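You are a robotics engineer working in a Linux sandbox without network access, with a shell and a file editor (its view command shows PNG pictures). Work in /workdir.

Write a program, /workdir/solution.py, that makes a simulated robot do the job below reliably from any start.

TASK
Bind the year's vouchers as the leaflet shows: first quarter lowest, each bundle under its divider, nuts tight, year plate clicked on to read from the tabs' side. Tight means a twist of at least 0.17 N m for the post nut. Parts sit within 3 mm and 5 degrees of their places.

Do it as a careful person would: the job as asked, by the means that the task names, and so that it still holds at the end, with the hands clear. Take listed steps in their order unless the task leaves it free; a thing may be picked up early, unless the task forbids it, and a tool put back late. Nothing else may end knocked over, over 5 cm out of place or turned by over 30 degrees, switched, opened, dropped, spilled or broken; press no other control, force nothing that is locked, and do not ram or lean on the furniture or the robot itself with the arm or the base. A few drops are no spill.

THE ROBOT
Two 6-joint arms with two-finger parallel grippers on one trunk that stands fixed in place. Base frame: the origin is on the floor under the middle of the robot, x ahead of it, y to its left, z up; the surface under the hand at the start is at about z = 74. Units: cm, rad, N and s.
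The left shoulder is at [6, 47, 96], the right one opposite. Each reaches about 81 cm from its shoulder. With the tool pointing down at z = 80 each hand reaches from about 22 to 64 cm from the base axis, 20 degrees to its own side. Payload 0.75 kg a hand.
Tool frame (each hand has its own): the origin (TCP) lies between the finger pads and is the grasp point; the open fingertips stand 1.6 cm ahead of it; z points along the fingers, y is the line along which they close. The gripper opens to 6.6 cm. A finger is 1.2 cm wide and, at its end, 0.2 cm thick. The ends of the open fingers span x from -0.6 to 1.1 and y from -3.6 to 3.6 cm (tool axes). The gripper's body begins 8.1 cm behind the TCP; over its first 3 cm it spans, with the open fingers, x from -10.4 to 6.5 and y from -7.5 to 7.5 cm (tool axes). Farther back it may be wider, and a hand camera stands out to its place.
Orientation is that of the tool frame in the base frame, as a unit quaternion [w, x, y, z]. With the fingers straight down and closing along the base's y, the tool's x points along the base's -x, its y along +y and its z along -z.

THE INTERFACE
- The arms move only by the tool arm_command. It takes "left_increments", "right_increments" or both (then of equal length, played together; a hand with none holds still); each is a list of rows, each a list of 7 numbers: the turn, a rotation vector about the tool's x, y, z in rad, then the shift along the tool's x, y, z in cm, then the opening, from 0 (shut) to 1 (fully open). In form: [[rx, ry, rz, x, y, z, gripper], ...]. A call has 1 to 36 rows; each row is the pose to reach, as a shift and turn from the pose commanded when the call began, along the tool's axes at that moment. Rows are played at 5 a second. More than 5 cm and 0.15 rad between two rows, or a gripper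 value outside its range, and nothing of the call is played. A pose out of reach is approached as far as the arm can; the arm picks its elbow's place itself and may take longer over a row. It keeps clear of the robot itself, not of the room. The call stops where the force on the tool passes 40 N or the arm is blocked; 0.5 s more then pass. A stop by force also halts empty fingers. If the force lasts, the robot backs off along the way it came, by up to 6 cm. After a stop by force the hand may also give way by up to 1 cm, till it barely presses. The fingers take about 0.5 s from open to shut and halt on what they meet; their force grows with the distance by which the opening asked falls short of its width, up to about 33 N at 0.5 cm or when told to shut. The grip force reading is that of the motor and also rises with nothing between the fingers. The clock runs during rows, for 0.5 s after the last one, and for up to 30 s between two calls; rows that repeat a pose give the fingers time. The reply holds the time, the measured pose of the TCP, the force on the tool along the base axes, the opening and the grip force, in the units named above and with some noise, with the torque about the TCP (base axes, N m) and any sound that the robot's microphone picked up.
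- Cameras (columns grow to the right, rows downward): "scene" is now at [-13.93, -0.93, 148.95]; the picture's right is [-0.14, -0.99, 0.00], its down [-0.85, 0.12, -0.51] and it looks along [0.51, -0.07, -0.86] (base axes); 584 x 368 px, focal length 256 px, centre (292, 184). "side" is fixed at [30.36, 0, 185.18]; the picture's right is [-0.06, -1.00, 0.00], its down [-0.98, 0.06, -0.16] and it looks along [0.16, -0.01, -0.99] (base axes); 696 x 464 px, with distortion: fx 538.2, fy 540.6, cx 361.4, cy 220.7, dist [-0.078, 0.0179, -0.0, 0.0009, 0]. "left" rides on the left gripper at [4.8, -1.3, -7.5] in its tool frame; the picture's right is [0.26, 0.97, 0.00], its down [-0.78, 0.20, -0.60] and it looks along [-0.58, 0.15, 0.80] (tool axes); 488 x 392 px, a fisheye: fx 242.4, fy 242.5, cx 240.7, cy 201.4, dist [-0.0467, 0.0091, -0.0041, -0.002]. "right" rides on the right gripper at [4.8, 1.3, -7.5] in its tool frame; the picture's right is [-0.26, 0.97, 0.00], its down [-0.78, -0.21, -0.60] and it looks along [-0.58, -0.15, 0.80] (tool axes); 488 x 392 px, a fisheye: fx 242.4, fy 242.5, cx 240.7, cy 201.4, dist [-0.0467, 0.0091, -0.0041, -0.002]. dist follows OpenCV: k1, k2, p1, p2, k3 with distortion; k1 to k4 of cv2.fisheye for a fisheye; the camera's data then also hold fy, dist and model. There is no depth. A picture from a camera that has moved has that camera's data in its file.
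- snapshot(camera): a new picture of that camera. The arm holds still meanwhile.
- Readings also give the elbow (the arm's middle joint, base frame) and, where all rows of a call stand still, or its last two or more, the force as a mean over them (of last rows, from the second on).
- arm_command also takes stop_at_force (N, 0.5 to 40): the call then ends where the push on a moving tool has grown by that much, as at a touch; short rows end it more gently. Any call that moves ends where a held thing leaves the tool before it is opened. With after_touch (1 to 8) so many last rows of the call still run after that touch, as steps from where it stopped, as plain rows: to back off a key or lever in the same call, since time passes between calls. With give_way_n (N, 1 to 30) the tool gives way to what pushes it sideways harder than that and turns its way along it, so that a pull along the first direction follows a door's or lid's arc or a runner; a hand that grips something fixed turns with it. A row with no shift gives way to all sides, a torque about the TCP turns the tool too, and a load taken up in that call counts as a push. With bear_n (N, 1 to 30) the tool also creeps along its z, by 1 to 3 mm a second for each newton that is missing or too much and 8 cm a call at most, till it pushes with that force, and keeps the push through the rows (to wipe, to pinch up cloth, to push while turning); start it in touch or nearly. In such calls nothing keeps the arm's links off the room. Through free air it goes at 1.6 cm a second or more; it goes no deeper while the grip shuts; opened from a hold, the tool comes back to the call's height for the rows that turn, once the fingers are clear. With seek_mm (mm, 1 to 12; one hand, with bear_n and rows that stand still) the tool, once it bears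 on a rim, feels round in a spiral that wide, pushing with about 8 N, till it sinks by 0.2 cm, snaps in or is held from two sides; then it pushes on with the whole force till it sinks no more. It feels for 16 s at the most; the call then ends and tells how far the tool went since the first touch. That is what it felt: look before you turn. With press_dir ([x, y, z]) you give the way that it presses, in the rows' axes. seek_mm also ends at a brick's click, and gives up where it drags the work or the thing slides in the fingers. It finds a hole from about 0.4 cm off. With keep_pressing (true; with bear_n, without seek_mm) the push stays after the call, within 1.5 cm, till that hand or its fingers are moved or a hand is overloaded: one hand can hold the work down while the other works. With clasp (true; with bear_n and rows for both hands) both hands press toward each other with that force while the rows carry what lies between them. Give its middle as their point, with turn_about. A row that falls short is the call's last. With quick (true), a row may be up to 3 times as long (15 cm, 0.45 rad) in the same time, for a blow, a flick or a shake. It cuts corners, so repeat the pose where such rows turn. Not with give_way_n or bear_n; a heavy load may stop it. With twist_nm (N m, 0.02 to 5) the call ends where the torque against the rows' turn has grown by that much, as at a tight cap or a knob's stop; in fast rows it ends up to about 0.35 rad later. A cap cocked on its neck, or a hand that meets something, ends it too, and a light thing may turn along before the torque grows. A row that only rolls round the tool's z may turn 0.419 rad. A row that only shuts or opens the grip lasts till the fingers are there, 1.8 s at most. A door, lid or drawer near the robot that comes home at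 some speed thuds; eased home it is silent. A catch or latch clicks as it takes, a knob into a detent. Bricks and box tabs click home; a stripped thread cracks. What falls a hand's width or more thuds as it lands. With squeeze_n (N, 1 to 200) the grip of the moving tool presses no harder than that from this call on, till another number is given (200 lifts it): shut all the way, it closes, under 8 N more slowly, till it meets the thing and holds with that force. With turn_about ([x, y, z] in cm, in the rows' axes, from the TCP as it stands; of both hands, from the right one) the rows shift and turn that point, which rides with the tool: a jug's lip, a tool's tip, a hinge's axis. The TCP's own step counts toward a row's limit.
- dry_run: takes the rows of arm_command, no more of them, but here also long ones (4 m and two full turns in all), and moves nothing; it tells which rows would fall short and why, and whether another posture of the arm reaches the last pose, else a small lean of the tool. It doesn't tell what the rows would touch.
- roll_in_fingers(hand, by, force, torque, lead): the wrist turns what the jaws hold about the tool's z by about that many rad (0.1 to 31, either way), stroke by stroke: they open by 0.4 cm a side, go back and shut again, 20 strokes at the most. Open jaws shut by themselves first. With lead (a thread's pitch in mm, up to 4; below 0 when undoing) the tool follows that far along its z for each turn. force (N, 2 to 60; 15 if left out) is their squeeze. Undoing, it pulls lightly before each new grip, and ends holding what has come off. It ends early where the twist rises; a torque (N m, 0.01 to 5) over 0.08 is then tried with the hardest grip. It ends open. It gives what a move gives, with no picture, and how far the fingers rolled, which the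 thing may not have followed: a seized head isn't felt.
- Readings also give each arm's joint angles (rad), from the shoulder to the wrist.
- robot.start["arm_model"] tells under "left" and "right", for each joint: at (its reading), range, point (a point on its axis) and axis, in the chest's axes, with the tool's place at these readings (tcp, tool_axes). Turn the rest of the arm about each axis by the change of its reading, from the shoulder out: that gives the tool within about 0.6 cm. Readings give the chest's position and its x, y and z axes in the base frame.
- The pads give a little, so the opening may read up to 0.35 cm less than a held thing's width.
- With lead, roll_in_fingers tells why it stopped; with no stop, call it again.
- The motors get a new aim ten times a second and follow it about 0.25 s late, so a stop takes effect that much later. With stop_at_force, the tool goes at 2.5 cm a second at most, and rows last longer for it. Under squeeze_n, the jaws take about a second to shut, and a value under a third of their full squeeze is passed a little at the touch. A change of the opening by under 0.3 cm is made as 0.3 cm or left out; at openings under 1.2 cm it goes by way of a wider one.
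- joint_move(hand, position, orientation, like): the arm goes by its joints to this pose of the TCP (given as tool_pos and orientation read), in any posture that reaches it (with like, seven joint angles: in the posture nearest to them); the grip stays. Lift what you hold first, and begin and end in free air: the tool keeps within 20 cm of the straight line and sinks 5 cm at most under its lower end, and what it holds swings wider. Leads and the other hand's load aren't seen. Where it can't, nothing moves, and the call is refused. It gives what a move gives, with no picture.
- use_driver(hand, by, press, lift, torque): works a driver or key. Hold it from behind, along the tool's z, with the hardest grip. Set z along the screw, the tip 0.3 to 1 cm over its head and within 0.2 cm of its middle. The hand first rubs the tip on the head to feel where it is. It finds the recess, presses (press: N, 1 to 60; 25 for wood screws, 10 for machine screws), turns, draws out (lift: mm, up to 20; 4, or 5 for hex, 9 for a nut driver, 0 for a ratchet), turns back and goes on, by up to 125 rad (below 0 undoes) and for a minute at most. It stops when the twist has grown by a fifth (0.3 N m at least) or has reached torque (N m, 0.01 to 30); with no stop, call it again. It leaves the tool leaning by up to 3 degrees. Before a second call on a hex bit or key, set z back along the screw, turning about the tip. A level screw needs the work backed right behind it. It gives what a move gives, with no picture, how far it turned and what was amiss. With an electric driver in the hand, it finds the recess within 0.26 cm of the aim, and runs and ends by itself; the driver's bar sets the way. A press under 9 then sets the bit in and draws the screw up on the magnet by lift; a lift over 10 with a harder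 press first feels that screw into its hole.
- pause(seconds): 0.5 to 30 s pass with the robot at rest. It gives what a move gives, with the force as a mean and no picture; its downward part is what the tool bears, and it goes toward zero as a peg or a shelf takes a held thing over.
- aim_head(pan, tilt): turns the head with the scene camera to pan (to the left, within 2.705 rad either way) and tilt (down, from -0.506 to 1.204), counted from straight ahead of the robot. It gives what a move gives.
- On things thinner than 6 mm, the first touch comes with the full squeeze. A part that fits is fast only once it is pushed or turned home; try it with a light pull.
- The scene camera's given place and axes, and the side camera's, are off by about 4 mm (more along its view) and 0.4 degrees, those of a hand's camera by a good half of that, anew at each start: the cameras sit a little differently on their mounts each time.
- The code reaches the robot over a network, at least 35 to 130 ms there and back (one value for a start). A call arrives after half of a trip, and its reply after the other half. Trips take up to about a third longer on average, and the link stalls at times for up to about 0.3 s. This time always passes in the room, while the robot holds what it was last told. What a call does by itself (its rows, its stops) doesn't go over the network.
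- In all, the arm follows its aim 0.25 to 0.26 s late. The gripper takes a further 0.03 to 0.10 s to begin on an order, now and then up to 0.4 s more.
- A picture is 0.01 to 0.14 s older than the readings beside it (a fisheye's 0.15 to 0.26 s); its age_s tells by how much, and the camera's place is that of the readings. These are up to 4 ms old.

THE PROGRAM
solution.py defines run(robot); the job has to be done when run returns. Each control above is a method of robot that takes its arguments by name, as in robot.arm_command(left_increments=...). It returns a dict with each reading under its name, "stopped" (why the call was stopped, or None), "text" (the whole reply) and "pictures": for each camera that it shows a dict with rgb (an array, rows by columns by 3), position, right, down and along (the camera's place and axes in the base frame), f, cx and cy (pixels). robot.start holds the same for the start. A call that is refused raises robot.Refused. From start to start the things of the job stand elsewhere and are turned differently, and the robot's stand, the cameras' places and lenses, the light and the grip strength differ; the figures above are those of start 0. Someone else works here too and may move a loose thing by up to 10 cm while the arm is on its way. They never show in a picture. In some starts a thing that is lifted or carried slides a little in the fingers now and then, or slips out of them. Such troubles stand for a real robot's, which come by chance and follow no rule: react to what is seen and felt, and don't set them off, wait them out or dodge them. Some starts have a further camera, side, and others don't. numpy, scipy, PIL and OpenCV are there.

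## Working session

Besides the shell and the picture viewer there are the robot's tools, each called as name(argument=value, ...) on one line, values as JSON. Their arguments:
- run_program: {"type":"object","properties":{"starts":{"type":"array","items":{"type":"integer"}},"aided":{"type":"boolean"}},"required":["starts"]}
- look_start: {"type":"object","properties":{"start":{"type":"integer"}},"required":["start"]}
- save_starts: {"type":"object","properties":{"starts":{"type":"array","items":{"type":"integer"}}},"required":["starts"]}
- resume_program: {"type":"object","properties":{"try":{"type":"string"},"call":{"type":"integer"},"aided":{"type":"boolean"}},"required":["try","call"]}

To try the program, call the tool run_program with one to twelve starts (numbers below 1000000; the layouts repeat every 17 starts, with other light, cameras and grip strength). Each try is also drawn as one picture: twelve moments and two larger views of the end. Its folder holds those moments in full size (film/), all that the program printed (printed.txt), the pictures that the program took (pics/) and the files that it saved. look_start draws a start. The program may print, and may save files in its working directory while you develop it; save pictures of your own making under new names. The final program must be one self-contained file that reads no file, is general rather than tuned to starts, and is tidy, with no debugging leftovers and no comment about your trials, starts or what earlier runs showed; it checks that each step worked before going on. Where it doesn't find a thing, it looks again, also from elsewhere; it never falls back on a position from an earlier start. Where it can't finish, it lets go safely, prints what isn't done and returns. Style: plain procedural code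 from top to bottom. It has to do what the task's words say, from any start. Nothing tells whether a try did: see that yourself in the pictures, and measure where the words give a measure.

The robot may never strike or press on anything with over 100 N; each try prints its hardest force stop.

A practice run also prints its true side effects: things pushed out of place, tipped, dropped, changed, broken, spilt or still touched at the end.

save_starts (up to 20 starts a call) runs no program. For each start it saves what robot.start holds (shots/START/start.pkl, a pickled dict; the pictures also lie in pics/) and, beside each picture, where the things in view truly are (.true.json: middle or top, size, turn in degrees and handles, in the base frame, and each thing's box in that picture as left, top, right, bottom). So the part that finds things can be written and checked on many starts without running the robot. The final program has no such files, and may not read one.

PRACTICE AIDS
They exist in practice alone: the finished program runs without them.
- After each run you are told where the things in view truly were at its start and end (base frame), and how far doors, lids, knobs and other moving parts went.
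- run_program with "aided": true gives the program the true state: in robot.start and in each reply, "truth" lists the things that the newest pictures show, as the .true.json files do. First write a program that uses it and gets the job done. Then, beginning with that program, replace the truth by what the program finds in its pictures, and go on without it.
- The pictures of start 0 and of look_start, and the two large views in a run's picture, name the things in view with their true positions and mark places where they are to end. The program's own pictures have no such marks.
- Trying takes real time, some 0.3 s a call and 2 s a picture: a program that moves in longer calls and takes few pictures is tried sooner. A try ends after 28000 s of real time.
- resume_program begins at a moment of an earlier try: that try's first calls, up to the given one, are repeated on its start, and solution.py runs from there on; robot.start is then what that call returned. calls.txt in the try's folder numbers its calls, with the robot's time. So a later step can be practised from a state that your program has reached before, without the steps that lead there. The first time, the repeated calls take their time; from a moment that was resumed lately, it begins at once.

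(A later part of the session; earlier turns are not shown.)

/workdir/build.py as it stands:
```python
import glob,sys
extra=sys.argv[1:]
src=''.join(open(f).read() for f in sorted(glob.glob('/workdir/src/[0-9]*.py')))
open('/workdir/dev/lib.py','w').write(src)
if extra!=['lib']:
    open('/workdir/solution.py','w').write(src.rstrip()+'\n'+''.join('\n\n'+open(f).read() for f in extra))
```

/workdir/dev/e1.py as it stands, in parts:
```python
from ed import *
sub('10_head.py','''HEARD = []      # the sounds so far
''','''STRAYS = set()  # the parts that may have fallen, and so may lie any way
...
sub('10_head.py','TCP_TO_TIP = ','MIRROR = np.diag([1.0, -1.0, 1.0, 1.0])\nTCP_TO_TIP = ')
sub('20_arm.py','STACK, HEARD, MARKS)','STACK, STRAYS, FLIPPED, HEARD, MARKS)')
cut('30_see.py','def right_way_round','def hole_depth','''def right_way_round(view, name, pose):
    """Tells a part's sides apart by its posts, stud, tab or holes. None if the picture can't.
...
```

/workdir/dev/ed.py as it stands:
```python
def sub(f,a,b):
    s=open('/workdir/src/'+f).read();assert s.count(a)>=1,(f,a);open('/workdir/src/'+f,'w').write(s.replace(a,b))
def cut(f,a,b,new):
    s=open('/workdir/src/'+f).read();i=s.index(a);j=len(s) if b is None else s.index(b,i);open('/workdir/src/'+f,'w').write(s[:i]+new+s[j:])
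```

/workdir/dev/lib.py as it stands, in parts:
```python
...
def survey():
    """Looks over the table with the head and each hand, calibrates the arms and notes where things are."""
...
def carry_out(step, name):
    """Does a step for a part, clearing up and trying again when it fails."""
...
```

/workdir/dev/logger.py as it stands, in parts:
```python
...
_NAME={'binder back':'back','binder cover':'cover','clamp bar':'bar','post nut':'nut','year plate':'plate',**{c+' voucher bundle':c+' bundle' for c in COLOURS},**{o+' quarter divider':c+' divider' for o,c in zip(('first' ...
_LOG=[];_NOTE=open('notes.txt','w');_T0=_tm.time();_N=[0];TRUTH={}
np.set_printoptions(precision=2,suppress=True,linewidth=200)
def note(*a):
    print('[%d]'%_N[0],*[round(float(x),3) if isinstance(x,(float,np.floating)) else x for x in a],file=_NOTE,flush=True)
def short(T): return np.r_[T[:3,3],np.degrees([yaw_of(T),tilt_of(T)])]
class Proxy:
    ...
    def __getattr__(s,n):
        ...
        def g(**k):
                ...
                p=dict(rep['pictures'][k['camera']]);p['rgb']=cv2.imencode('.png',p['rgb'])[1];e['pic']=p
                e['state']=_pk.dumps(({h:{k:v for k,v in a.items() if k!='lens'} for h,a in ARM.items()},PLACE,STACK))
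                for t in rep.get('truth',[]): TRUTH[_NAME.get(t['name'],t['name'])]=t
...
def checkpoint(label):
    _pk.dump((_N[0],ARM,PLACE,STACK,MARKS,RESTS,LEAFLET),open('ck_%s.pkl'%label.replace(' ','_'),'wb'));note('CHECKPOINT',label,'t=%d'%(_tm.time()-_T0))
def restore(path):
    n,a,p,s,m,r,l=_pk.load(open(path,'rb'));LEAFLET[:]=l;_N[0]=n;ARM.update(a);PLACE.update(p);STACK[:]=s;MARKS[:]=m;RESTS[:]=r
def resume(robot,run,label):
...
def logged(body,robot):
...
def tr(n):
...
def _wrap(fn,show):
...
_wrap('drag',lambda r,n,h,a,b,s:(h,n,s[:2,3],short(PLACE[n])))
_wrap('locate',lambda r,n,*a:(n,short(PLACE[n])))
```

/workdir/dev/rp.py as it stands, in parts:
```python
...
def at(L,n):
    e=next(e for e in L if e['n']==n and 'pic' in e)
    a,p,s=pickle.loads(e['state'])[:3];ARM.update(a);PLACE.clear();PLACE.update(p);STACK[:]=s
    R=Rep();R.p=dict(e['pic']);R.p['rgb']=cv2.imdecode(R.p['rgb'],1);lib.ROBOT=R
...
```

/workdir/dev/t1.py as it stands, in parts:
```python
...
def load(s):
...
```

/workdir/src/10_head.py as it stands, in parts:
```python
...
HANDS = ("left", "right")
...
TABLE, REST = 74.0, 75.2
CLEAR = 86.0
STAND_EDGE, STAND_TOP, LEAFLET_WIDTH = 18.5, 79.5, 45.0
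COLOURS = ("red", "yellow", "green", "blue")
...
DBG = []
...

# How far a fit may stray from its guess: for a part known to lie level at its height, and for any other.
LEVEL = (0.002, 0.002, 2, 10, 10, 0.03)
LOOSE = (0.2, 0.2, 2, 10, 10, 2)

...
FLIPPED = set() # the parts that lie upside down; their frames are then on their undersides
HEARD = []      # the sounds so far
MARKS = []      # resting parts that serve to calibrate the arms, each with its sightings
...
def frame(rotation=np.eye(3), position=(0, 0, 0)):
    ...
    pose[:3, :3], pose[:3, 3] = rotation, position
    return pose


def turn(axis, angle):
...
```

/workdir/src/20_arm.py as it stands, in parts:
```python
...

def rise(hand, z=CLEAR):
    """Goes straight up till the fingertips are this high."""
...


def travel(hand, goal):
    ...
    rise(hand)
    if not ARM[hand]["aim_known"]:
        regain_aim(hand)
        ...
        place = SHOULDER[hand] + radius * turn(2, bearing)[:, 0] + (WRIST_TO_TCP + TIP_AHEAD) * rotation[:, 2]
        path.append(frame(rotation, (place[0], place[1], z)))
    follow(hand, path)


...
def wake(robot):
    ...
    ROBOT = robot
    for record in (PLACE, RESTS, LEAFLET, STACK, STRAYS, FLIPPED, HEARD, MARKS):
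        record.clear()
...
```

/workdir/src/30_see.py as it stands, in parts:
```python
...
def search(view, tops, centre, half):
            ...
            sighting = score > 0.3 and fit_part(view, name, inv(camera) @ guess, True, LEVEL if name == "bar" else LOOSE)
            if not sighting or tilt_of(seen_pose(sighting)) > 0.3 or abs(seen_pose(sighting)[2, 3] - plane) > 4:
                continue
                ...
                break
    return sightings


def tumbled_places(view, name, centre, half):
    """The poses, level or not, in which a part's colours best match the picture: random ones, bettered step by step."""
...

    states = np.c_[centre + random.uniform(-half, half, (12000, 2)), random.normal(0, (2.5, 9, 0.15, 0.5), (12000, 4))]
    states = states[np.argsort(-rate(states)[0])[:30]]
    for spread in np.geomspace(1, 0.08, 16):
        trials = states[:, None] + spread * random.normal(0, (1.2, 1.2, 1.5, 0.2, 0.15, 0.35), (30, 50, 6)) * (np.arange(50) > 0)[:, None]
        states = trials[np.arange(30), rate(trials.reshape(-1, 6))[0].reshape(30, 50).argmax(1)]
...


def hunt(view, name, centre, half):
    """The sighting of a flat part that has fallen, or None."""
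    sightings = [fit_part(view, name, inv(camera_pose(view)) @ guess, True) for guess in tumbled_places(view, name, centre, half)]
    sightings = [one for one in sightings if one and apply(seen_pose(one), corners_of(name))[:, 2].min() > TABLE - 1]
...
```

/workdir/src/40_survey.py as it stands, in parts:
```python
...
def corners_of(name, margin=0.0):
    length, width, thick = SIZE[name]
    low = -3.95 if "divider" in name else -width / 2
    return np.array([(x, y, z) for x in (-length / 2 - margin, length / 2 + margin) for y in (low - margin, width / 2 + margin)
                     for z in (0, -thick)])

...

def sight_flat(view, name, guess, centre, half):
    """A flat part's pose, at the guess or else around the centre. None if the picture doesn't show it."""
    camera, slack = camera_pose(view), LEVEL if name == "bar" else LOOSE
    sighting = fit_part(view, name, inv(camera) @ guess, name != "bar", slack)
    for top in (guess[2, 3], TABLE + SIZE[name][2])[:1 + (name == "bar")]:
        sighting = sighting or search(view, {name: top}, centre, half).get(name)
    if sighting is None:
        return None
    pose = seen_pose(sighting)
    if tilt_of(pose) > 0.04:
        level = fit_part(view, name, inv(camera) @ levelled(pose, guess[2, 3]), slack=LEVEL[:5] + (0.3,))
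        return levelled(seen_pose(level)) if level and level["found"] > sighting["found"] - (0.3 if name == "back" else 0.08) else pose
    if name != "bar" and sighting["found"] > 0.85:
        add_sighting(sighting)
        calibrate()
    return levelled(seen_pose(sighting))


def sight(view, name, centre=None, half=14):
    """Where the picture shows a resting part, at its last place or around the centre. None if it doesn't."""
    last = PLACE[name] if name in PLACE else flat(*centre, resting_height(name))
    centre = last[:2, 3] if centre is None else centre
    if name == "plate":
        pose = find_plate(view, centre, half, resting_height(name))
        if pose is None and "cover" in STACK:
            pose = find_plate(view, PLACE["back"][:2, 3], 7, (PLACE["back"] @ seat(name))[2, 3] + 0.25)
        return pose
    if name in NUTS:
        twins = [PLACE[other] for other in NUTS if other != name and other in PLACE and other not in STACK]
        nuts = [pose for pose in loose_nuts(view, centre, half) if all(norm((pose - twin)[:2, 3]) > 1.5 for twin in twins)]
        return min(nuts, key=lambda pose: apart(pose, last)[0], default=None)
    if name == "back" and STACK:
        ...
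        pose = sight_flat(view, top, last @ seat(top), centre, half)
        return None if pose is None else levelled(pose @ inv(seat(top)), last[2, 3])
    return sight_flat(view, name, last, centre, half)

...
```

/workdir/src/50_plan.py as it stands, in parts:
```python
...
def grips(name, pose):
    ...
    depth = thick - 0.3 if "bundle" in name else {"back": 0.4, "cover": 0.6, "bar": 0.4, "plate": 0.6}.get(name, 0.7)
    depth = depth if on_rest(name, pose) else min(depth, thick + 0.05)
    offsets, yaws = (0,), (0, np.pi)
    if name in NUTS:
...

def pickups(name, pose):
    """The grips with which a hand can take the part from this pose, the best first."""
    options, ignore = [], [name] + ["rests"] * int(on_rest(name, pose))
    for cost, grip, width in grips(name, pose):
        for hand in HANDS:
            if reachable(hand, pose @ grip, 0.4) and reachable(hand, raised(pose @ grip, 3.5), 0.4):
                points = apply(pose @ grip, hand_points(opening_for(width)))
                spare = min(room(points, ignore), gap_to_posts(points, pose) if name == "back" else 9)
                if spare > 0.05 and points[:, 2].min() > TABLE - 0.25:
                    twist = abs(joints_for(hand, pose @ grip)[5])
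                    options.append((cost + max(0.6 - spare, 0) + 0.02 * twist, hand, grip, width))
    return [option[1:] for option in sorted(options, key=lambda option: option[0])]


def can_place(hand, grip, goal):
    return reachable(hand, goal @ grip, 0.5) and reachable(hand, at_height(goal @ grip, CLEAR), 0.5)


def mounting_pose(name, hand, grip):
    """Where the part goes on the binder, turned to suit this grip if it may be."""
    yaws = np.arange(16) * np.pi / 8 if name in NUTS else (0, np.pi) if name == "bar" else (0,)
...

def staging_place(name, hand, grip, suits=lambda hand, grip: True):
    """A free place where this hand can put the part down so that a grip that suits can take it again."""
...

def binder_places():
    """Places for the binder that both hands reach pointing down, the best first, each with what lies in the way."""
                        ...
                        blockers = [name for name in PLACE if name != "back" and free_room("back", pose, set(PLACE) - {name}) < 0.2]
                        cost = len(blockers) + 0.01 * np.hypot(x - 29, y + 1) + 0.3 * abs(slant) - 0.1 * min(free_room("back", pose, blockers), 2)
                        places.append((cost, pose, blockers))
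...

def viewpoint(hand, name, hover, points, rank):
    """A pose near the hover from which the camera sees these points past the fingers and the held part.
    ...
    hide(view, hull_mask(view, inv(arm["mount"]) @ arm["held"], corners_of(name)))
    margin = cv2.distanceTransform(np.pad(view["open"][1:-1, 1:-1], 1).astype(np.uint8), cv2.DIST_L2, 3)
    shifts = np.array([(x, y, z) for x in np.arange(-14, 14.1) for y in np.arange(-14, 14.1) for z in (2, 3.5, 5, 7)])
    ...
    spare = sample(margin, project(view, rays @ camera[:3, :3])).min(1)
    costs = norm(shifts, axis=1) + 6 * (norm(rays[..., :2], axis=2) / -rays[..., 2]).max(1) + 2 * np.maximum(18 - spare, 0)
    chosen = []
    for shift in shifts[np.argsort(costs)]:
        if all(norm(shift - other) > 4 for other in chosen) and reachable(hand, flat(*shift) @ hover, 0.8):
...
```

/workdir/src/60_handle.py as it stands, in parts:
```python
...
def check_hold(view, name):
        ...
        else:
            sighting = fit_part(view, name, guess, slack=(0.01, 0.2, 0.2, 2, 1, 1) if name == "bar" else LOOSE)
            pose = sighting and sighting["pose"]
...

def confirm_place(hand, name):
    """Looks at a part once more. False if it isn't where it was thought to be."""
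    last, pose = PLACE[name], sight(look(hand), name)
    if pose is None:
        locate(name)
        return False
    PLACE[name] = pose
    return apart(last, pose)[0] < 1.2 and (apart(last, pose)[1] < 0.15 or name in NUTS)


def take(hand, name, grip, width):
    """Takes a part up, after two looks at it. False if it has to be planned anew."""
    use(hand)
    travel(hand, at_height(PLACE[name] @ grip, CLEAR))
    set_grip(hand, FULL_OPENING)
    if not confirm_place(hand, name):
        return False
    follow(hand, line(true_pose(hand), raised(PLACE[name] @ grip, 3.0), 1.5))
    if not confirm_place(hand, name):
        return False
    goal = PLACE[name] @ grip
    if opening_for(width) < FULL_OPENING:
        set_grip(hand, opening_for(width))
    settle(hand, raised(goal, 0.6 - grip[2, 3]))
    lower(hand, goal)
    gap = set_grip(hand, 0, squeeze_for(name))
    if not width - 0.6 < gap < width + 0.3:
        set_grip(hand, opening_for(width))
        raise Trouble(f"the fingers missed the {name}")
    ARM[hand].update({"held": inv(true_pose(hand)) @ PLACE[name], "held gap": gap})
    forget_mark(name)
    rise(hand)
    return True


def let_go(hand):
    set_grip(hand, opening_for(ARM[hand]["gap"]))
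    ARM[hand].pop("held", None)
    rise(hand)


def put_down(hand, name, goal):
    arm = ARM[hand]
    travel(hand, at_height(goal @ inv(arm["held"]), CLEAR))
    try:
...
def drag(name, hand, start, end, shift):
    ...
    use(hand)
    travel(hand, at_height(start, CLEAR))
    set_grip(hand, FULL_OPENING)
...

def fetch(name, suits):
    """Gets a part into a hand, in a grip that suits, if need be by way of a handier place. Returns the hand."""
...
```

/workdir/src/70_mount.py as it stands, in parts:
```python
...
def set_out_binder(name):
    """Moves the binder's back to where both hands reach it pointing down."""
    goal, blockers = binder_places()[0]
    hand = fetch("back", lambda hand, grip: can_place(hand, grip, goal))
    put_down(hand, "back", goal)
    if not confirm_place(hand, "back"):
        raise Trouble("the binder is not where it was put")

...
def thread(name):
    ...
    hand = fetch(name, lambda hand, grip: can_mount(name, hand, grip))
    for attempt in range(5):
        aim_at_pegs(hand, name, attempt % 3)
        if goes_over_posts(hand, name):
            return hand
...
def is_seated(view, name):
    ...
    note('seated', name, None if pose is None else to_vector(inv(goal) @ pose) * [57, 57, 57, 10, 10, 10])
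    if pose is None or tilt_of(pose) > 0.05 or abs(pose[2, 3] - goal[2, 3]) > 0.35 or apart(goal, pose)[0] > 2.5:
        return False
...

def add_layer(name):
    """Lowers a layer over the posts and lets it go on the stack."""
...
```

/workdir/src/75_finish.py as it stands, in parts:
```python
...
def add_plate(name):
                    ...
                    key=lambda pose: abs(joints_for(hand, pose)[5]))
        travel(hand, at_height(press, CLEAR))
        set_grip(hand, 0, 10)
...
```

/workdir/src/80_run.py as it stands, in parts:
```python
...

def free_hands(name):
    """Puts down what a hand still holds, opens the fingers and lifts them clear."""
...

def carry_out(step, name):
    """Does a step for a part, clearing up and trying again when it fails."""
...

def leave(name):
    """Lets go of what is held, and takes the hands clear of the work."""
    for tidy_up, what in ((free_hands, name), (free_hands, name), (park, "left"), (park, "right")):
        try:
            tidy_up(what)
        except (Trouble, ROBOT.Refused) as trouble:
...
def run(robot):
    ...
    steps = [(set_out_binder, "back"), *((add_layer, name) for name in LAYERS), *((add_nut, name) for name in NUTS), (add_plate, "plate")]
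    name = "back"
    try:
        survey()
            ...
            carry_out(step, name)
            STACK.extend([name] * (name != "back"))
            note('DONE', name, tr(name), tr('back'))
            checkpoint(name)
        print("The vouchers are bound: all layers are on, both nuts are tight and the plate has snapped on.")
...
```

```bash
cd /workdir/dev; cat > e2.py <<'EOF'
from ed import *
sub('10_head.py','CLEAR = 86.0\n','CLEAR, LOW = 86.0, 80.0     # heights of the fingertips: over everything, and over all but the binder\n')
sub('10_head.py','HEARD = [] ','FAILED = []     # the hands and poses with which a part could not be taken\nHEARD = [] ')
sub('20_arm.py','FLIPPED, HEARD, MARKS)','FLIPPED, FAILED, HEARD, MARKS)')
cut('20_arm.py','def rise(','    if not ARM[hand]["aim_known"]','''def safe_height(hand, place):
    """How high the fingertips pass this place. A load stays low, where a fall does no harm, unless the posts are near."""
    if "held" not in ARM[hand]:
        return CLEAR
    return LOW if ARM[hand]["load"] == "back" else np.interp(norm(place[:2] - PLACE["back"][:2, 3]), (17, 25), (CLEAR, LOW))


def aloft(hand, pose):
    return at_height(pose, safe_height(hand, pose[:3, 3]))


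def rise(hand):
    """Goes straight up till the hand is clear of the work."""
    for _ in range(3):
        pose = true_pose(hand)
        if pose[2, 3] < aloft(hand, pose)[2, 3] - 0.7:
            follow(hand, line(pose, aloft(hand, pose), 1.0))


def travel(hand, goal):
    """Goes over everything to a goal in free air, swinging round the shoulder and keeping a load level."""
    rise(hand)
''')
sub('20_arm.py','path.append(frame(rotation, (place[0], place[1], z)))','path.append(frame(rotation, (place[0], place[1], max(z, min(safe_height(hand, place), max(ends[:, 2]) + 9 * np.sin(np.pi * share))))))')
sub('20_arm.py','max(z, min(safe_height(hand, place), max(ends[:, 2]) + 9 * np.sin(np.pi * share)))','max(z, safe_height(hand, place) - 1)')

# vision
sub('30_see.py','''    else:
        return pose
    DBG[:] = votes''','''    elif name == "bar":
        votes = [0, max(hole_depth(view, pose @ flat(*hole), 0.65) for hole in holes_of(name)) / 0.3]
    else:
        return pose
    DBG[:] = votes''')
cut('30_see.py','''            if not sighting or tilt_of(seen_pose(sighting)) > 0.3''','''    return sightings


def tumbled''','''            if sighting and tilt_of(seen_pose(sighting)) < 0.3 and abs(seen_pose(sighting)[2, 3] - plane) < 4:
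                sightings[name] = sighting
                break
''')
sub('30_see.py','''        votes = [0, max(hole_depth(view, pose @ flat(*hole), 0.65) for hole in holes_of(name)) / 0.3]''','''        votes = [max(hole_depth(view, pose @ flat(*hole), 0.65) for hole in holes_of(name)) / 0.3, 0]''')
sub('30_see.py','''    sightings = [fit_part(view, name, inv(camera_pose(view)) @ guess, True) for guess in tumbled_places(view, name, centre, half)]''',
'''    sightings = [fit_part(view, name, inv(camera_pose(view)) @ guess, True, NARROW if name == "bar" else LOOSE)
                 for guess in tumbled_places(view, name, centre, half)]''')
sub('30_see.py','''    states = np.c_[centre + random.uniform(-half, half, (12000, 2)), random.normal(0, (2.5, 9, 0.15, 0.5), (12000, 4))]''',
'''    free = (1, 1, 1, 1, 1, name != "bar")
    states = np.c_[centre + random.uniform(-half, half, (12000, 2)), random.normal(0, (2.5, 9, 0.15, 0.5), (12000, 4))] * free''')
sub('30_see.py','''(30, 50, 6)) * (np.arange(50) > 0)[:, None]''','''(30, 50, 6)) * np.outer(np.arange(50) > 0, free)''')
sub('10_head.py','''# How far a fit may stray from its guess: for a part known to lie level at its height, and for any other.
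LEVEL = (0.002, 0.002, 2, 10, 10, 0.03)
''','''# How far a fit may stray from its guess: for a part known to lie level at its height, for one too narrow
# to show its roll, and for any other.
LEVEL = (0.002, 0.002, 2, 10, 10, 0.03)
NARROW = (0.01, 0.2, 0.2, 2, 1, 1)
''')

# keeping track
sub('40_survey.py','''    low = -3.95 if "divider" in name else -width / 2
    return np.array([(x, y, z) for x in (-length / 2 - margin, length / 2 + margin) for y in (low - margin, width / 2 + margin)
                     for z in (0, -thick)])''','''    low, side = -3.95 if "divider" in name else -width / 2, -1 if name in FLIPPED else 1
    return np.array([(x, side * y, z) for x in (-length / 2 - margin, length / 2 + margin) for y in (low - margin, width / 2 + margin)
                     for z in (0, -thick)])''')
cut('40_survey.py','def sight_flat(','def sight(','''def sight_flat(view, name, guess, centre, half):
    """A flat part's pose, at the guess or else around the centre. None if the picture doesn't show it."""
    camera = camera_pose(view)
    sighting = fit_part(view, name, inv(camera) @ guess, name != "bar", LEVEL if name == "bar" else LOOSE)
    for top in (guess[2, 3], TABLE + SIZE[name][2])[:1 + (name == "bar")]:
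        sighting = sighting or search(view, {name: top}, centre, half).get(name)
    if name in STRAYS and (sighting is None or sighting["found"] < 0.9):
        sighting = max(filter(None, (sighting, hunt(view, name, centre, half))), key=lambda one: one["found"], default=None)
    if sighting is None:
        return None
    (FLIPPED.add if sighting["flipped"] else FLIPPED.discard)(name)
    pose = seen_pose(sighting)
    if tilt_of(pose) > 0.04:
        level = fit_part(view, name, inv(camera) @ levelled(pose, guess[2, 3]), slack=LEVEL[:5] + (0.3,))
        margin = 0.3 if name == "back" else 0.02 if name in STRAYS else 0.08
        return levelled(seen_pose(level)) if level and level["found"] > sighting["found"] - margin else pose
    if name not in STRAYS | {"bar"} and sighting["found"] > 0.85:
        add_sighting(sighting)
        calibrate()
    return levelled(seen_pose(sighting))


def posts_fit(view, back):
    """Whether this pose of the back puts the posts where they were, or else where the picture shows them."""
    tips = [(*post, POST_HEIGHT) for post in POSTS]
    if norm(apply(back, tips) - apply(PLACE["back"], tips), axis=1).max() < 0.6 or "bar" in STACK:
        return True
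    return find_posts(view, back, POSTS, stack_height() + 1.5) is not None


''')
sub('40_survey.py','''        return None if pose is None else levelled(pose @ inv(seat(top)), last[2, 3])
''','''        back = None if pose is None else levelled(pose @ inv(seat(top)), last[2, 3])
        return back if back is not None and posts_fit(view, back) else None
''')

# planning
sub('50_plan.py','''    depth = depth if on_rest(name, pose) else min(depth, thick + 0.05)
''','''    depth = min(depth, thick + (0.05 if not on_rest(name, pose) else 0.25 if name in STRAYS else 1))
''')
cut('50_plan.py','def pickups(','def can_place','''def pickups(name, pose):
    """The grips with which a hand can take the part from this pose, the best first.

    A part that has fallen may lie on others, which the fingertips may then touch.
    """
    options, ignore = [], [name] + ["rests"] * int(on_rest(name, pose) and tilt_of(pose) < 0.05)
    for cost, grip, width in grips(name, pose):
        goal = pose @ grip
        for hand in HANDS:
            failures = sum(hand == other and apart(goal, tried)[0] < 2.5 and apart(goal, tried)[1] < 0.1 for other, tried in FAILED)
            if failures < 2 and reachable(hand, goal, 0.4) and reachable(hand, raised(goal, 3.5), 0.4):
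                points = apply(raised(goal, 0.6 * (name in STRAYS)), hand_points(opening_for(width)))
                spare = min(room(points, ignore), gap_to_posts(points, pose) if name == "back" else 9)
                if spare > 0.05 and points[:, 2].min() > TABLE - 0.25:
                    strain = 0.02 * abs(joints_for(hand, goal)[5]) + 0.15 * max(overreach(hand, goal) + 1.5, 0)
                    options.append((cost + max(0.6 - spare, 0) + strain + 0.5 * failures, hand, grip, width))
    return [option[1:] for option in sorted(options, key=lambda option: option[0])]


''')
cut('50_plan.py','def staging_place','def binder_places','''def table_places(hand, near, far):
    """Points on the table at such distances from a shoulder, away from the binder's place, each with its bearing."""
    points = [np.array([x, y]) for x in range(26, 58, 3) for y in range(-60, 61, 3) if x > 42 or abs(y) > 20]
    return [(point, np.arctan2(*(point - SHOULDER[hand][:2])[::-1])) for point in points if near < norm(point - SHOULDER[hand][:2]) < far]


def staging_place(name, hand, grip, suits=lambda hand, grip: True):
    """A free place where this hand can put the part down so that a grip that suits can take it again."""
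    thick, places = SIZE[name][2], []
    if resting_height(name) > REST + thick - 0.1:
        places += [(rest[0, 3] - 99, raised(rest, thick) @ flat(yaw=yaw), ["rests"]) for rest in RESTS for yaw in (0, np.pi)]
    for point, bearing in table_places(hand, 34, 58):
        cost = norm(point - PLACE[name][:2, 3]) + 3 * max(norm(point - SHOULDER[hand][:2]) - 54, 0)
        yaw = bearing - yaw_of(grip @ pointing_down())
        places += [(cost + 5 * abs(twist), flat(*point, TABLE + thick, yaw + twist), []) for twist in (0, -0.6, 0.6)]
    tried = 0
    for _, goal, ignore in sorted(places, key=lambda place: place[0]):
        if free_room(name, goal, ignore) > (-1.0 if ignore else 0.5) and can_place(hand, grip, goal):
            if room(apply(goal @ grip, hand_points(FULL_OPENING)), [name, *ignore]) > 0.3 and (tried := tried + 1) < 60:
                if any(suits(*option[:2]) for option in pickups(name, goal)):
                    return goal
    return None


def end_grip(name):
    """A grip at a part's end, away from any tab, with the hand leaning out over that end."""
    length, _, thick = SIZE[name]
    yaw = np.pi * ("divider" in name and TAB_X[name.split()[0]] < 0)
    return flat(yaw=yaw) @ flat(1.0 - length / 2, 0, 0.3 - min(thick, 0.8)) @ pointing_down(0, 0.72) @ flat(x=-(TIP_NEAR + TIP_FAR) / 2)


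def tipping(name, pose):
    """The hand's way as it raises one end of a part and tips it past the upright, over its other end."""
    grip, points, path = end_grip(name), hand_points(FULL_OPENING), []
    hinge = pose @ flat(yaw=yaw_of(grip @ pointing_down())) @ flat(SIZE[name][0] / 2, 0, -SIZE[name][2])
    for angle in np.linspace(0.07, 2.0, 26):
        step = hinge @ frame(turn(1, angle)) @ inv(hinge) @ pose @ grip
        path.append(raised(step, max(0.4 * angle, TABLE + 0.6 * angle - apply(step, points)[:, 2].min())))
    return path


def tipping_place(name, hand):
    """A free place where this hand has the room to tip a part over, or None."""
    places = [(norm(point - PLACE[name][:2, 3]), flat(*point, TABLE + SIZE[name][2], bearing + yaw))
              for point, bearing in table_places(hand, 36, 50) for yaw in (1.5, -1.5, 1.64, -1.64)]
    for _, place in sorted(places, key=lambda place: place[0]):
        landing = place @ flat(yaw=yaw_of(end_grip(name) @ pointing_down())) @ flat(x=SIZE[name][0])
        if min(free_room(name, place), free_room(name, landing)) > 0.5 and abs(landing[1, 3]) < 58 and landing[0, 3] > 28:
            path = tipping(name, place)[::5]
            if all(reachable(hand, pose, 1) and room(apply(pose, hand_points(FULL_OPENING)), [name]) > 0.7 for pose in path):
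                return place
    return None


def pressing_pose(name, hand, spot):
    """The most upright pose in which the shut fingertips bear on this spot of a part's top, or None."""
    for lean in (0.3, 0.45, 0.6, 0.75, 0.05):
        press = spot @ pointing_down(0, lean) @ flat(x=-TIP_NEAR)
        points = apply(raised(press, 0.5 * (name in STRAYS)), hand_points(0))
        if reachable(hand, raised(press, 2), 0.3) and min(room(points, [name]), gap_to_posts(points, PLACE["back"])) > 0.2:
            return press
    return None


def drags(name, suits):
    """Ways to slide a part to a handier place under the fingertips, the best first: the hand, its first and last pose, the shift."""
    pose, options = PLACE[name], []
    needed = min(room(apply(pose, footprint(name, 0)), [name]), 0.3) - 0.05
    for hand in HANDS:
        outward = pose[:2, 3] - SHOULDER[hand][:2]
        spots = [flat(*apply(pose, (x, 0, 0)), np.arctan2(outward[1], outward[0]) + twist)
                 for x in (0, -1, 1, -2.5, 2.5, -4.5, 4.5) if abs(x) < SIZE[name][0] / 2 - 1 for twist in (0, -0.8, 0.8)]
        spot = next((spot for spot in spots if pressing_pose(name, hand, spot) is not None), None)
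        for heading in () if spot is None else np.arange(20) * np.pi / 10:
            spare, gain = 1.0, 0
            for distance in np.arange(1.5, 17, 1.5):
                shift = flat(*(distance * turn(2, heading)[:, 0]))
                spare, end = min(spare, room(apply(shift @ pose, footprint(name, 0)), [name])), pressing_pose(name, hand, shift @ spot)
                radius = norm(outward + shift[:2, 3])
                if spare < needed or end is None or radius > max(norm(outward), 58):
                    break
                cost = 0.3 * distance + 1.5 * max(radius - 55, 0) * (gain < 2) - 25 * gain - 4 * min(spare, free_room(name, shift @ pose))
                options.append((cost, hand, pressing_pose(name, hand, spot), end, shift))
                if gain == 2:
                    break
                ways = pickups(name, shift @ pose)
                gain = bool(ways) + any(suits(*option[:2]) for option in ways)
    return [option[1:] for option in sorted(options, key=lambda option: option[0])]


''')
sub('50_plan.py','''                        cost = len(blockers) + 0.01''','''                        cost = sum(5 if on_rest(name, PLACE[name]) else 1 for name in blockers) + 0.01''')
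cut('50_plan.py','def viewpoint','    margin = cv2','''def viewpoint(hand, hover, points, rank):
    """A pose near the hover from which the camera sees these points past the fingers and what they hold.

    Each higher rank gives another one, well away from those before it.
    """
    arm = ARM[hand]
    view = field_of_view(hand, arm["lens"])
    if "held" in arm:
        hide(view, hull_mask(view, inv(arm["mount"]) @ arm["held"], corners_of(arm["load"])))
''')
sub('50_plan.py','''+ 2 * np.maximum(18 - spare, 0)
''','''+ 2 * np.maximum(18 - spare, 0)
    costs += 2 * np.maximum(STAND_EDGE + 9 - hover[0, 3] - shifts[:, 0], 0)
''')

# handling
sub('60_handle.py','slack=(0.01, 0.2, 0.2, 2, 1, 1) if','slack=NARROW if')
cut('60_handle.py','def confirm_place','def let_go','''def confirm_place(hand, name):
    """Looks at a part once more. False if it doesn't lie as it was thought to."""
    last, flipped, pose = PLACE[name], name in FLIPPED, sight(look(hand), name)
    if pose is None:
        locate(name)
        return False
    PLACE[name] = pose
    return apart(last, pose)[0] < 1.2 and (apart(last, pose)[1] < 0.15 or name in NUTS) and flipped == (name in FLIPPED)


def unjam(hand, name):
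    """Turns a part level about its hole, if it hangs askew on a post."""
    pose = PLACE[name]
    for hole in holes_of(name) if name in LAYERS and tilt_of(pose) > 0.05 else ():
        hole = apply(MIRROR if name in FLIPPED else np.eye(4), (*hole, 0))
        if norm(apply(inv(PLACE["back"]) @ pose, hole)[:2] - POSTS, axis=1).min() < 0.7:
            level = flat(*apply(pose, hole), yaw_of(pose)) @ flat(*-hole)
            return glide(hand, level @ inv(ARM[hand]["held"]))


def take(hand, name, grip, width):
    """Shuts the fingers on a part, after two looks at it. False if that has to be planned anew."""
    FAILED.append((hand, PLACE[name] @ grip))
    use(hand)
    travel(hand, aloft(hand, PLACE[name] @ grip))
    set_grip(hand, FULL_OPENING)
    if not confirm_place(hand, name):
        return False
    follow(hand, line(true_pose(hand), PLACE[name] @ flat(z=3.0) @ grip, 1.5))
    if not confirm_place(hand, name):
        return False
    if opening_for(width) < FULL_OPENING:
        set_grip(hand, opening_for(width))
    settle(hand, PLACE[name] @ flat(z=0.6 - grip[2, 3]) @ grip)
    lower(hand, PLACE[name] @ grip)
    gap = set_grip(hand, 0, squeeze_for(name))
    if not width - 0.6 < gap < width + 0.3:
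        set_grip(hand, opening_for(width))
        raise Trouble(f"the fingers missed the {name}")
    ARM[hand].update({"load": name, "held": inv(true_pose(hand)) @ PLACE[name], "held gap": gap})
    FAILED.pop()
    forget_mark(name)
    unjam(hand, name)
    return True


''')
sub('60_handle.py','travel(hand, at_height(goal @ inv(arm["held"]), CLEAR))','travel(hand, aloft(hand, goal @ inv(arm["held"])))')
sub('60_handle.py','travel(hand, at_height(start, CLEAR))','travel(hand, aloft(hand, start))')
cut('60_handle.py','def fetch(',None,'''def tip_over(hand, name):
    """Turns a part that lies upside down at a tipping place over one of its ends."""
    if not take(hand, name, end_grip(name), SIZE[name][1]):
        return
    path = tipping(name, PLACE[name])
    for start in range(0, len(path), 9):
        follow(hand, path[start:start + 9])
    PLACE[name] = levelled(path[-1] @ ARM[hand].pop("held"), TABLE + SIZE[name][2])
    set_grip(hand, FULL_OPENING)
    follow(hand, line(true_pose(hand), at_height(path[9], CLEAR + 4), 2))
    locate(name)


def fetch(name, suits):
    """Gets a part into a hand, right side up and in a grip that suits, if need be by way of other places. Returns the hand."""
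    if name not in PLACE:
        locate(name, "cover" if name == "bar" else None)
    for _ in range(14):
        tipping_places = {hand: tipping_place(name, hand) for hand in HANDS if name in FLIPPED}

        def will_do(hand, grip):
            if not tipping_places:
                return suits(hand, grip)
            return tipping_places[hand] is not None and can_place(hand, grip, tipping_places[hand])

        options = pickups(name, PLACE[name])
        choice = next(((option, None) for option in options if will_do(*option[:2])), None)
        choice = choice or next(((option, place) for option in options[:4]
                                 if (place := staging_place(name, *option[:2], will_do)) is not None), None)
        if choice is None:
            if not (ways := drags(name, will_do)):
                break
            drag(name, *ways[0])
            continue
        (hand, grip, width), place = choice
        if not take(hand, name, grip, width):
            continue
        if place is None and not tipping_places:
            return hand
        put_down(hand, name, tipping_places[hand] if place is None else place)
        if place is None:
            tip_over(hand, name)
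    raise Trouble(f"the {name} can't be taken")
''')

# mounting
cut('70_mount.py','''    goal, blockers = binder_places()[0]''','''    hand = fetch("back"''','''    goal, blockers = binder_places()[0]
    for blocker in blockers:
        hand = fetch(blocker, lambda hand, grip: staging_place(blocker, hand, grip) is not None)
        put_down(hand, blocker, staging_place(blocker, hand, inv(ARM[hand]["held"])))
''')
sub('70_mount.py','viewpoint(hand, name, hover','viewpoint(hand, hover')
sub('70_mount.py','''    for attempt in range(5):
        aim_at_pegs(hand, name, attempt % 3)
''','''    beside, depth = holes_from_pegs(hand, name)
    if name in LAYERS and beside < 0.7 and depth > 0.3:
        return hand
    for attempt in range(5):
        aim_at_pegs(hand, name, attempt % 3)
''')
cut('70_mount.py','''    if pose is None or tilt_of(pose) > 0.05''','def add_layer','''    if pose is None or name in FLIPPED or tilt_of(pose) > 0.05 or abs(pose[2, 3] - goal[2, 3]) > 0.35:
        return False
    if name == "bar" and apart(goal, pose)[1] > np.pi / 2:
        pose = pose @ flat(yaw=np.pi)
    back = levelled(pose @ inv(seat(name)), PLACE["back"][2, 3])
    if not posts_fit(view, back):
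        return False
    if name != "bar":
        PLACE["back"] = back
    return True


''')
sub('75_finish.py','travel(hand, at_height(press, CLEAR))','travel(hand, aloft(hand, press))')
cut('80_run.py','def free_hands','def carry_out','''def free_hands():
    """Puts down what a hand still holds, opens the fingers and lifts them clear."""
    for hand in HANDS:
        arm = ARM[hand]
        if "held" in arm:
            name = arm["load"]
            STRAYS.add(name)
            PLACE[name] = levelled(true_pose(hand) @ arm["held"], resting_height(name))
            if holds(hand) and (place := staging_place(name, hand, inv(arm["held"]))) is not None:
                put_down(hand, name, place)
        set_grip(hand, max(opening_for(arm["gap"]), 3))
        arm.pop("held", None)
        rise(hand)


def look_at_binder():
    """A picture of the whole binder with its posts, taken by the nearer hand."""
    back = PLACE["back"]
    hand = min(HANDS, key=lambda hand: norm(back[:2, 3] - SHOULDER[hand][:2]))
    use(hand)
    set_grip(hand, FULL_OPENING)
    points = np.vstack([[(*post, POST_HEIGHT) for post in POSTS], corners_of("back") + (0, 0, stack_height())])
    travel(hand, viewpoint(hand, overlook(hand, back[:2, 3], CLEAR), apply(back, points), 0))
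    return look(hand)


def recover(name):
    """Clears up after a step that failed, and finds the binder and the part again. True if the part is in its place."""
    free_hands()
    STRAYS.add(name)
    if name != "back":
        view = look_at_binder()
        if name in LAYERS and is_seated(view, name):
            return True
        if name in NUTS:
            follow_binder(view, name)
            if nut_on_post(view, name) is not None:
                return False
        if (back := sight(view, "back")) is not None:
            PLACE["back"] = back
    locate(name)
    return False


''')
sub('80_run.py','''def leave(name):
    """Lets go of what is held, and takes the hands clear of the work."""
    for tidy_up, what in ((free_hands, name), (free_hands, name), (park, "left"), (park, "right")):
        try:
            tidy_up(what)''','''def leave():
    """Lets go of what is held, and takes the hands clear of the work."""
    for tidy_up in (free_hands, free_hands, lambda: park("left"), lambda: park("right")):
        try:
            tidy_up()''')
sub('80_run.py','    leave(name)','    leave()')
sub('80_run.py','    name = "back"\n','')
sub('80_run.py','''            STACK.extend([name] * (name != "back"))
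''','''            STACK.extend([name] * (name != "back"))
            STRAYS.discard(name)
''')
EOF
python3 e2.py; cd ..; python3 build.py lib; cd dev; sed -i 's/^        if n==.back.: PLACE\[n\]=goal/        if n=="back": PLACE[n]=goal/' r2.py; time python3 r2.py 2>&1 | cut -c1-250
```

```text
0 [26.5  4.5] 1.82 [] 6s| yellowB:drag r 10.5 | yellowD:stage l l0.72 o0.8>56,60
1 [28.   4.5] 1.57 [] 5s| greenB:drag r 15.0 | blueB:r l0.60 o0.3 | plate:stage l l0.45 o-0.4>47,12
2 [28.  -1.5] 1.57 [] 3s| greenB:r l0.60 o-1.7 | blueB:l l0.60 o0.7 | first nut:stage r l0.45 o-0.4>56,-27
3 [29.5 -1.5] 1.57 [] 4s| yellowD:stage l l0.60 o5.6>46,15 | first nut:stage r l0.15 o0.4>53,-21 | second nut:stage r l0.60 o0.2>53,-21 | plate:stage r l0.45 o-0.4>56,-27
4 [26.5 -1.5] 1.57 [] 4s| greenB:drag l 9.0 | first nut:stage l l0.72 o0.2>47,12 | second nut:stage r l0.45 o0.4>56,-27
5 [29.5 -1.5] 1.57 [] 6s| blueB:drag r 10.5 | blueB:l l0.60 o0.7 | first nut:stage r l0.15 o0.3>53,-21 | second nut:stage r l0.45 o-0.0>56,-27 | plate:drag r 10.5
6 [28.  3.] 1.57 [] 3s| greenB:l l0.60 o1.7 | first nut:stage r l0.45 o0.1>44,-9 | plate:stage r l0.72 o-0.0>56,-27
7 [35.5  0. ] 1.82 [] 3s| plate:stage r l0.60 o0.3>50,-15
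8 [26.5 -1.5] 1.57 [] 6s| yellowB:drag r 7.5
9 [28.  -1.5] 1.57 [] 3s| yellowD:stage l l0.60 o5.6>46,14 | first nut:stage r l0.72 o-0.3>56,-39
10 [29.5  1.5] 1.57 [] 4s| greenB:stage r l0.60 o0.7>56,-27 | blueB:drag l 6.0
11 [29.5 -1.5] 1.57 [] 6s| yellowD:l l0.60 o0.8 | greenB:drag l 3.0 | greenB:l l0.60 o0.7 | first nut:stage r l0.15 o-0.0>56,-39
12 [26.5  4.5] 1.57 [] 6s| greenB:drag l 13.5 | first nut:stage r l0.30 o0.3>56,-30 | plate:stage r l0.60 o-0.3>53,-21
13 [28.  -1.5] 1.57 [] 6s| yellowB:drag r 10.5 | yellowD:l l0.60 o0.8 | plate:drag r 7.5
14 [29.5 -1.5] 1.57 [] 3s| yellowB:stage r l0.72 o-0.3>50,-18 | greenB:stage r l0.72 o-3.2>47,-12
15 [26.5  4.5] 1.57 [] 5s| yellowB:stage r l0.72 o-1.7>56,-27 | greenB:drag l 12.0 | plate:stage r l0.45 o-0.0>56,-27
16 [26.5 -1.5] 1.57 [] 4s| greenB:drag r 7.5 | blueB:stage r l0.72 o0.7>47,-12
real	1m18.419s
user	1m18.471s
sys	0m0.056s
```

```bash
cd /workdir/dev; python3 - <<'EOF'
s=open('logger.py').read()
s=s.replace("_pk.dumps(({h:{k:v for k,v in a.items() if k!='lens'} for h,a in ARM.items()},PLACE,STACK))","_pk.dumps(({h:{k:v for k,v in a.items() if k!='lens'} for h,a in ARM.items()},PLACE,STACK,STRAYS,FLIPPED,RESTS,LEAFLET))")
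s=s.replace("_pk.dump((_N[0],ARM,PLACE,STACK,MARKS,RESTS,LEAFLET),","_pk.dump((_N[0],ARM,PLACE,STACK,MARKS,RESTS,LEAFLET,STRAYS,FLIPPED,LAYERS),")
s=s.replace("n,a,p,s,m,r,l=_pk.load(open(path,'rb'));","n,a,p,s,m,r,l,*x=_pk.load(open(path,'rb'));x and (STRAYS.update(x[0]),FLIPPED.update(x[1]));")
s=s.replace("_wrap('locate',lambda r,n,*a:(n,short(PLACE[n])))","_wrap('locate',lambda r,n,*a:(n,short(PLACE[n]),'FLIPPED' if n in FLIPPED else '',tr(n)))\n_wrap('tip_over',lambda r,h,n:(h,n))")
s=s.replace("def note(*a):\n","def note(*a):\n    if a and a[0] in QUIET: return\n").replace("_LOG=[];","QUIET=set();_LOG=[];")
open('logger.py','w').write(s)
s=open('rp.py').read()
s=s.replace("a,p,s=pickle.loads(e['state'])[:3];","a,p,s,*x=pickle.loads(e['state']);STRAYS.clear();FLIPPED.clear()\n    if len(x)>3: STRAYS.update(x[0]);FLIPPED.update(x[1]);RESTS[:]=x[2];LEAFLET[:]=x[3]\n    ")
open('rp.py','w').write(s)
EOF
cat > drop.py <<'EOF'
# practice: the fingers are opened on purpose some calls into a carry
_DROP={'left':None}
_play=play
def play(hand,aims,rest=2,**o):
    arm=ARM[hand]
    if 'held' in arm and _DROP['left'] is not None and not any(f.name=='tip_over' for f in _tb.extract_stack()):
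        _DROP['left']-=1
        if _DROP['left']<0:
            _DROP['left']=None;aims=list(aims);k=int(_RNG.integers(len(aims)))+1
            _play(hand,aims[:k],0,**o);arm['opening']=min(1.0,(arm['gap']+1)/6.6);_play(hand,[aims[k-1]],2)
            note('RELEASED',arm['load'],[f.name for f in _tb.extract_stack()][-4:-1],true_pose(hand)[:3,3]);checkpoint('drop '+arm['load'])
            raise Trouble('released on purpose')
    return _play(hand,aims,rest,**o)
def practice(names,step,chance=1.0):
    for name in names:
        _DROP['left']=int(_RNG.choice([0,1,1,2,2,3,4,5])) if _RNG.random()<chance else None
        carry_out(step,name);STACK.append(name);STRAYS.discard(name);note('DONE',name,tr(name),tr('back'));checkpoint(name)
EOF
cat > exp17.py <<'EOF'
def body(robot):
    global _RNG
    QUIET.update(['pegs','hover','in','down','seated'])
    wake(robot);survey();_RNG=np.random.default_rng(int(PLACE['back'][0,3]*100));checkpoint('survey')
    carry_out(set_out_binder,'back');checkpoint('back')
    practice(LAYERS[:4],add_layer)
def run(robot): logged(body,robot)
EOF
cd ..; python3 build.py dev/logger.py dev/drop.py dev/exp17.py
```

```text
(no output)
```

run_program(starts=[3,7,14], aided=true)

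```text
start 3: the program ran to its end; ended at 6256 s after 1936 calls; force stops 0; side effects: none; picture: runs/030_start3/film.png
truly, at the start (base frame, cm): binder back middle [42.2, -11.9, 78.1], turned -94.0 degrees; red voucher bundle middle [36.2, -27.4, 74.5], turned 6.0 degrees; first quarter divider middle [45.7, 14.6, 75.3], turned 179.0 degrees; yellow voucher bundle middle [61.0, -31.3, 74.7], turned 177.0 degrees; second quarter divider middle [66.6, 11.1, 75.3], turned -170.0 degrees; green voucher bundle middle [54.7, -65.8, 74.5], turned -115.0 degrees; third quarter divider middle [45.5, 4.4, 75.3], turned 179.0 degrees; blue voucher bundle middle [42.6, -48.0, 74.6], turned 147.0 degrees; fourth quarter divider middle [46.0, 24.8, 75.3], turned 179.0 degrees; binder cover middle [64.9, 20.4, 75.6], turned -170.0 degrees; clamp bar middle [63.7, 27.5, 75.4], turned -170.0 degrees; post nut middle [59.4, -15.7, 74.6], turned 36.0 degrees; post nut middle [66.9, -14.1, 74.6], turned -14.0 degrees; year plate middle [66.0, -21.9, 74.4], turned -179.0 degrees; long card rest middle [45.7, 14.0, 74.6], turned -91.0 degrees; short card rest middle [65.4, 17.4, 74.6], turned -80.0 degrees
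truly, at the end (base frame, cm): binder back middle [29.5, -1.9, 78.1], turned 90.0 degrees; red voucher bundle middle [35.6, 0.0, 74.5], turned 90.0 degrees; first quarter divider middle [45.7, 14.6, 75.3], turned 179.0 degrees; yellow voucher bundle middle [61.0, -31.3, 74.7], turned 177.0 degrees; second quarter divider middle [66.6, 11.1, 75.3], turned -170.0 degrees; green voucher bundle middle [54.7, -65.8, 74.5], turned -115.0 degrees; third quarter divider middle [34.7, 4.0, 75.2], turned 17.0 degrees; blue voucher bundle middle [42.6, -48.0, 74.6], turned 147.0 degrees; fourth quarter divider middle [46.0, 24.8, 75.3], turned 179.0 degrees; binder cover middle [64.9, 20.4, 75.6], turned -170.0 degrees; clamp bar middle [63.7, 27.5, 75.4], turned -170.0 degrees; post nut middle [59.4, -15.7, 74.6], turned 36.0 degrees; post nut middle [66.9, -14.1, 74.6], turned -14.0 degrees; year plate middle [66.0, -21.9, 74.4], turned -179.0 degrees; voucher pads box middle [90.0, -75.0, 77.0], turned -98.0 degrees; long card rest middle [45.7, 14.0, 74.6], turned -91.0 degrees
 locate
    raise Trouble(f"the {name} is nowhere to be seen")
<run_path>.Trouble: the red bundle is nowhere to be seen

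start 7: the program ran to its end; ended at 1702 s after 812 calls; force stops 0; side effects: none; picture: runs/030_start7/film.png
truly, at the start (base frame, cm): binder back middle [37.5, -3.2, 78.1], turned 69.0 degrees; red voucher bundle middle [35.4, -37.4, 74.5], turned -153.0 degrees; first quarter divider middle [45.1, 28.3, 75.3], turned 165.0 degrees; yellow voucher bundle middle [58.6, 3.4, 74.7], turned 163.0 degrees; second quarter divider middle [64.9, 19.2, 75.3], turned 169.0 degrees; green voucher bundle middle [55.7, -16.7, 74.5], turned -179.0 degrees; third quarter divider middle [42.5, 18.5, 75.3], turned 165.0 degrees; blue voucher bundle middle [43.3, -25.0, 74.6], turned -8.0 degrees; fourth quarter divider middle [47.7, 38.2, 75.3], turned 165.0 degrees; binder cover middle [66.7, 28.5, 75.6], turned 169.0 degrees; clamp bar middle [68.0, 35.6, 75.4], turned 169.0 degrees; post nut middle [27.8, -5.2, 74.6], turned -117.0 degrees; post nut middle [55.8, -28.3, 74.6], turned -10.0 degrees; year plate middle [60.3, -9.5, 74.4], turned 79.0 degrees; long card rest middle [45.0, 27.8, 74.6], turned -105.0 degrees; short card rest middle [66.1, 25.6, 74.6], turned -101.0 degrees
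truly, at the end (base frame, cm): binder back middle [35.3, -0.5, 78.1], turned 94.0 degrees; red voucher bundle middle [35.3, -0.5, 75.0], turned 94.0 degrees; first quarter divider middle [35.9, -0.5, 75.7], turned 94.0 degrees; yellow voucher bundle middle [35.3, -0.5, 76.5], turned 94.0 degrees; second quarter divider middle [35.8, -0.4, 77.3], turned 94.0 degrees; green voucher bundle middle [55.7, -16.7, 74.5], turned -179.0 degrees; third quarter divider middle [42.5, 18.4, 75.3], turned 165.0 degrees; blue voucher bundle middle [43.3, -25.0, 74.6], turned -8.0 degrees; fourth quarter divider middle [47.7, 38.1, 75.3], turned 165.0 degrees; binder cover middle [66.6, 28.5, 75.6], turned 169.0 degrees; clamp bar middle [68.0, 35.6, 75.4], turned 169.0 degrees; post nut middle [27.8, -5.2, 74.6], turned -117.0 degrees; post nut middle [55.8, -28.3, 74.6], turned -10.0 degrees; year plate middle [60.3, -9.5, 74.4], turned 79.0 degrees; long card rest middle [45.0, 27.7, 74.6], turned -105.0 degrees; short card rest middle [66.1, 25.6, 74.6], turned -101.0 degrees

start 14: the program ran to its end; ended at 676 s after 331 calls; force stops 0; side effects: none; picture: runs/030_start14/film.png
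truly, at the start (base frame, cm): binder back middle [39.0, -7.0, 78.1], turned 81.0 degrees; red voucher bundle middle [66.5, -44.4, 74.5], turned 24.0 degrees; first quarter divider middle [45.8, 17.2, 75.3], turned -177.0 degrees; yellow voucher bundle middle [62.9, -14.4, 74.7], turned 160.0 degrees; second quarter divider middle [64.0, 12.0, 75.3], turned 174.0 degrees; green voucher bundle middle [60.2, -2.3, 74.5], turned 1.0 degrees; third quarter divider middle [46.4, 7.0, 75.3], turned -177.0 degrees; blue voucher bundle middle [37.6, -28.3, 74.6], turned 6.0 degrees; fourth quarter divider middle [45.3, 27.4, 75.3], turned -177.0 degrees; binder cover middle [65.0, 21.4, 75.6], turned 174.0 degrees; clamp bar middle [65.7, 28.5, 75.4], turned 174.0 degrees; post nut middle [45.0, -40.9, 74.6], turned 142.0 degrees; post nut middle [61.6, -32.1, 74.6], turned -54.0 degrees; year plate middle [48.8, -29.8, 74.4], turned -59.0 degrees; long card rest middle [45.9, 16.7, 74.6], turned -87.0 degrees; short card rest middle [64.6, 18.4, 74.6], turned -96.0 degrees
truly, at the end (base frame, cm): binder back middle [29.1, -1.7, 78.1], turned 89.0 degrees; red voucher bundle middle [29.1, -1.7, 75.0], turned 89.0 degrees; first quarter divider middle [29.7, -1.7, 75.7], turned 89.0 degrees; yellow voucher bundle middle [29.1, -1.7, 76.5], turned 89.0 degrees; second quarter divider middle [29.6, -1.8, 77.3], turned 89.0 degrees; green voucher bundle middle [60.2, -2.3, 74.5], turned 1.0 degrees; third quarter divider middle [45.9, 6.6, 75.3], turned -171.0 degrees; blue voucher bundle middle [37.6, -28.3, 74.6], turned 6.0 degrees; fourth quarter divider middle [45.3, 27.4, 75.3], turned -177.0 degrees; binder cover middle [65.0, 21.4, 75.6], turned 174.0 degrees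; clamp bar middle [65.7, 28.5, 75.4], turned 174.0 degrees; post nut middle [45.0, -40.9, 74.6], turned 142.0 degrees; post nut middle [61.6, -32.1, 74.6], turned -54.0 degrees; year plate middle [48.8, -29.8, 74.4], turned -59.0 degrees; long card rest middle [45.9, 16.7, 74.6], turned -87.0 degrees; short card rest middle [64.6, 18.4, 74.6], turned -96.0 degrees
```

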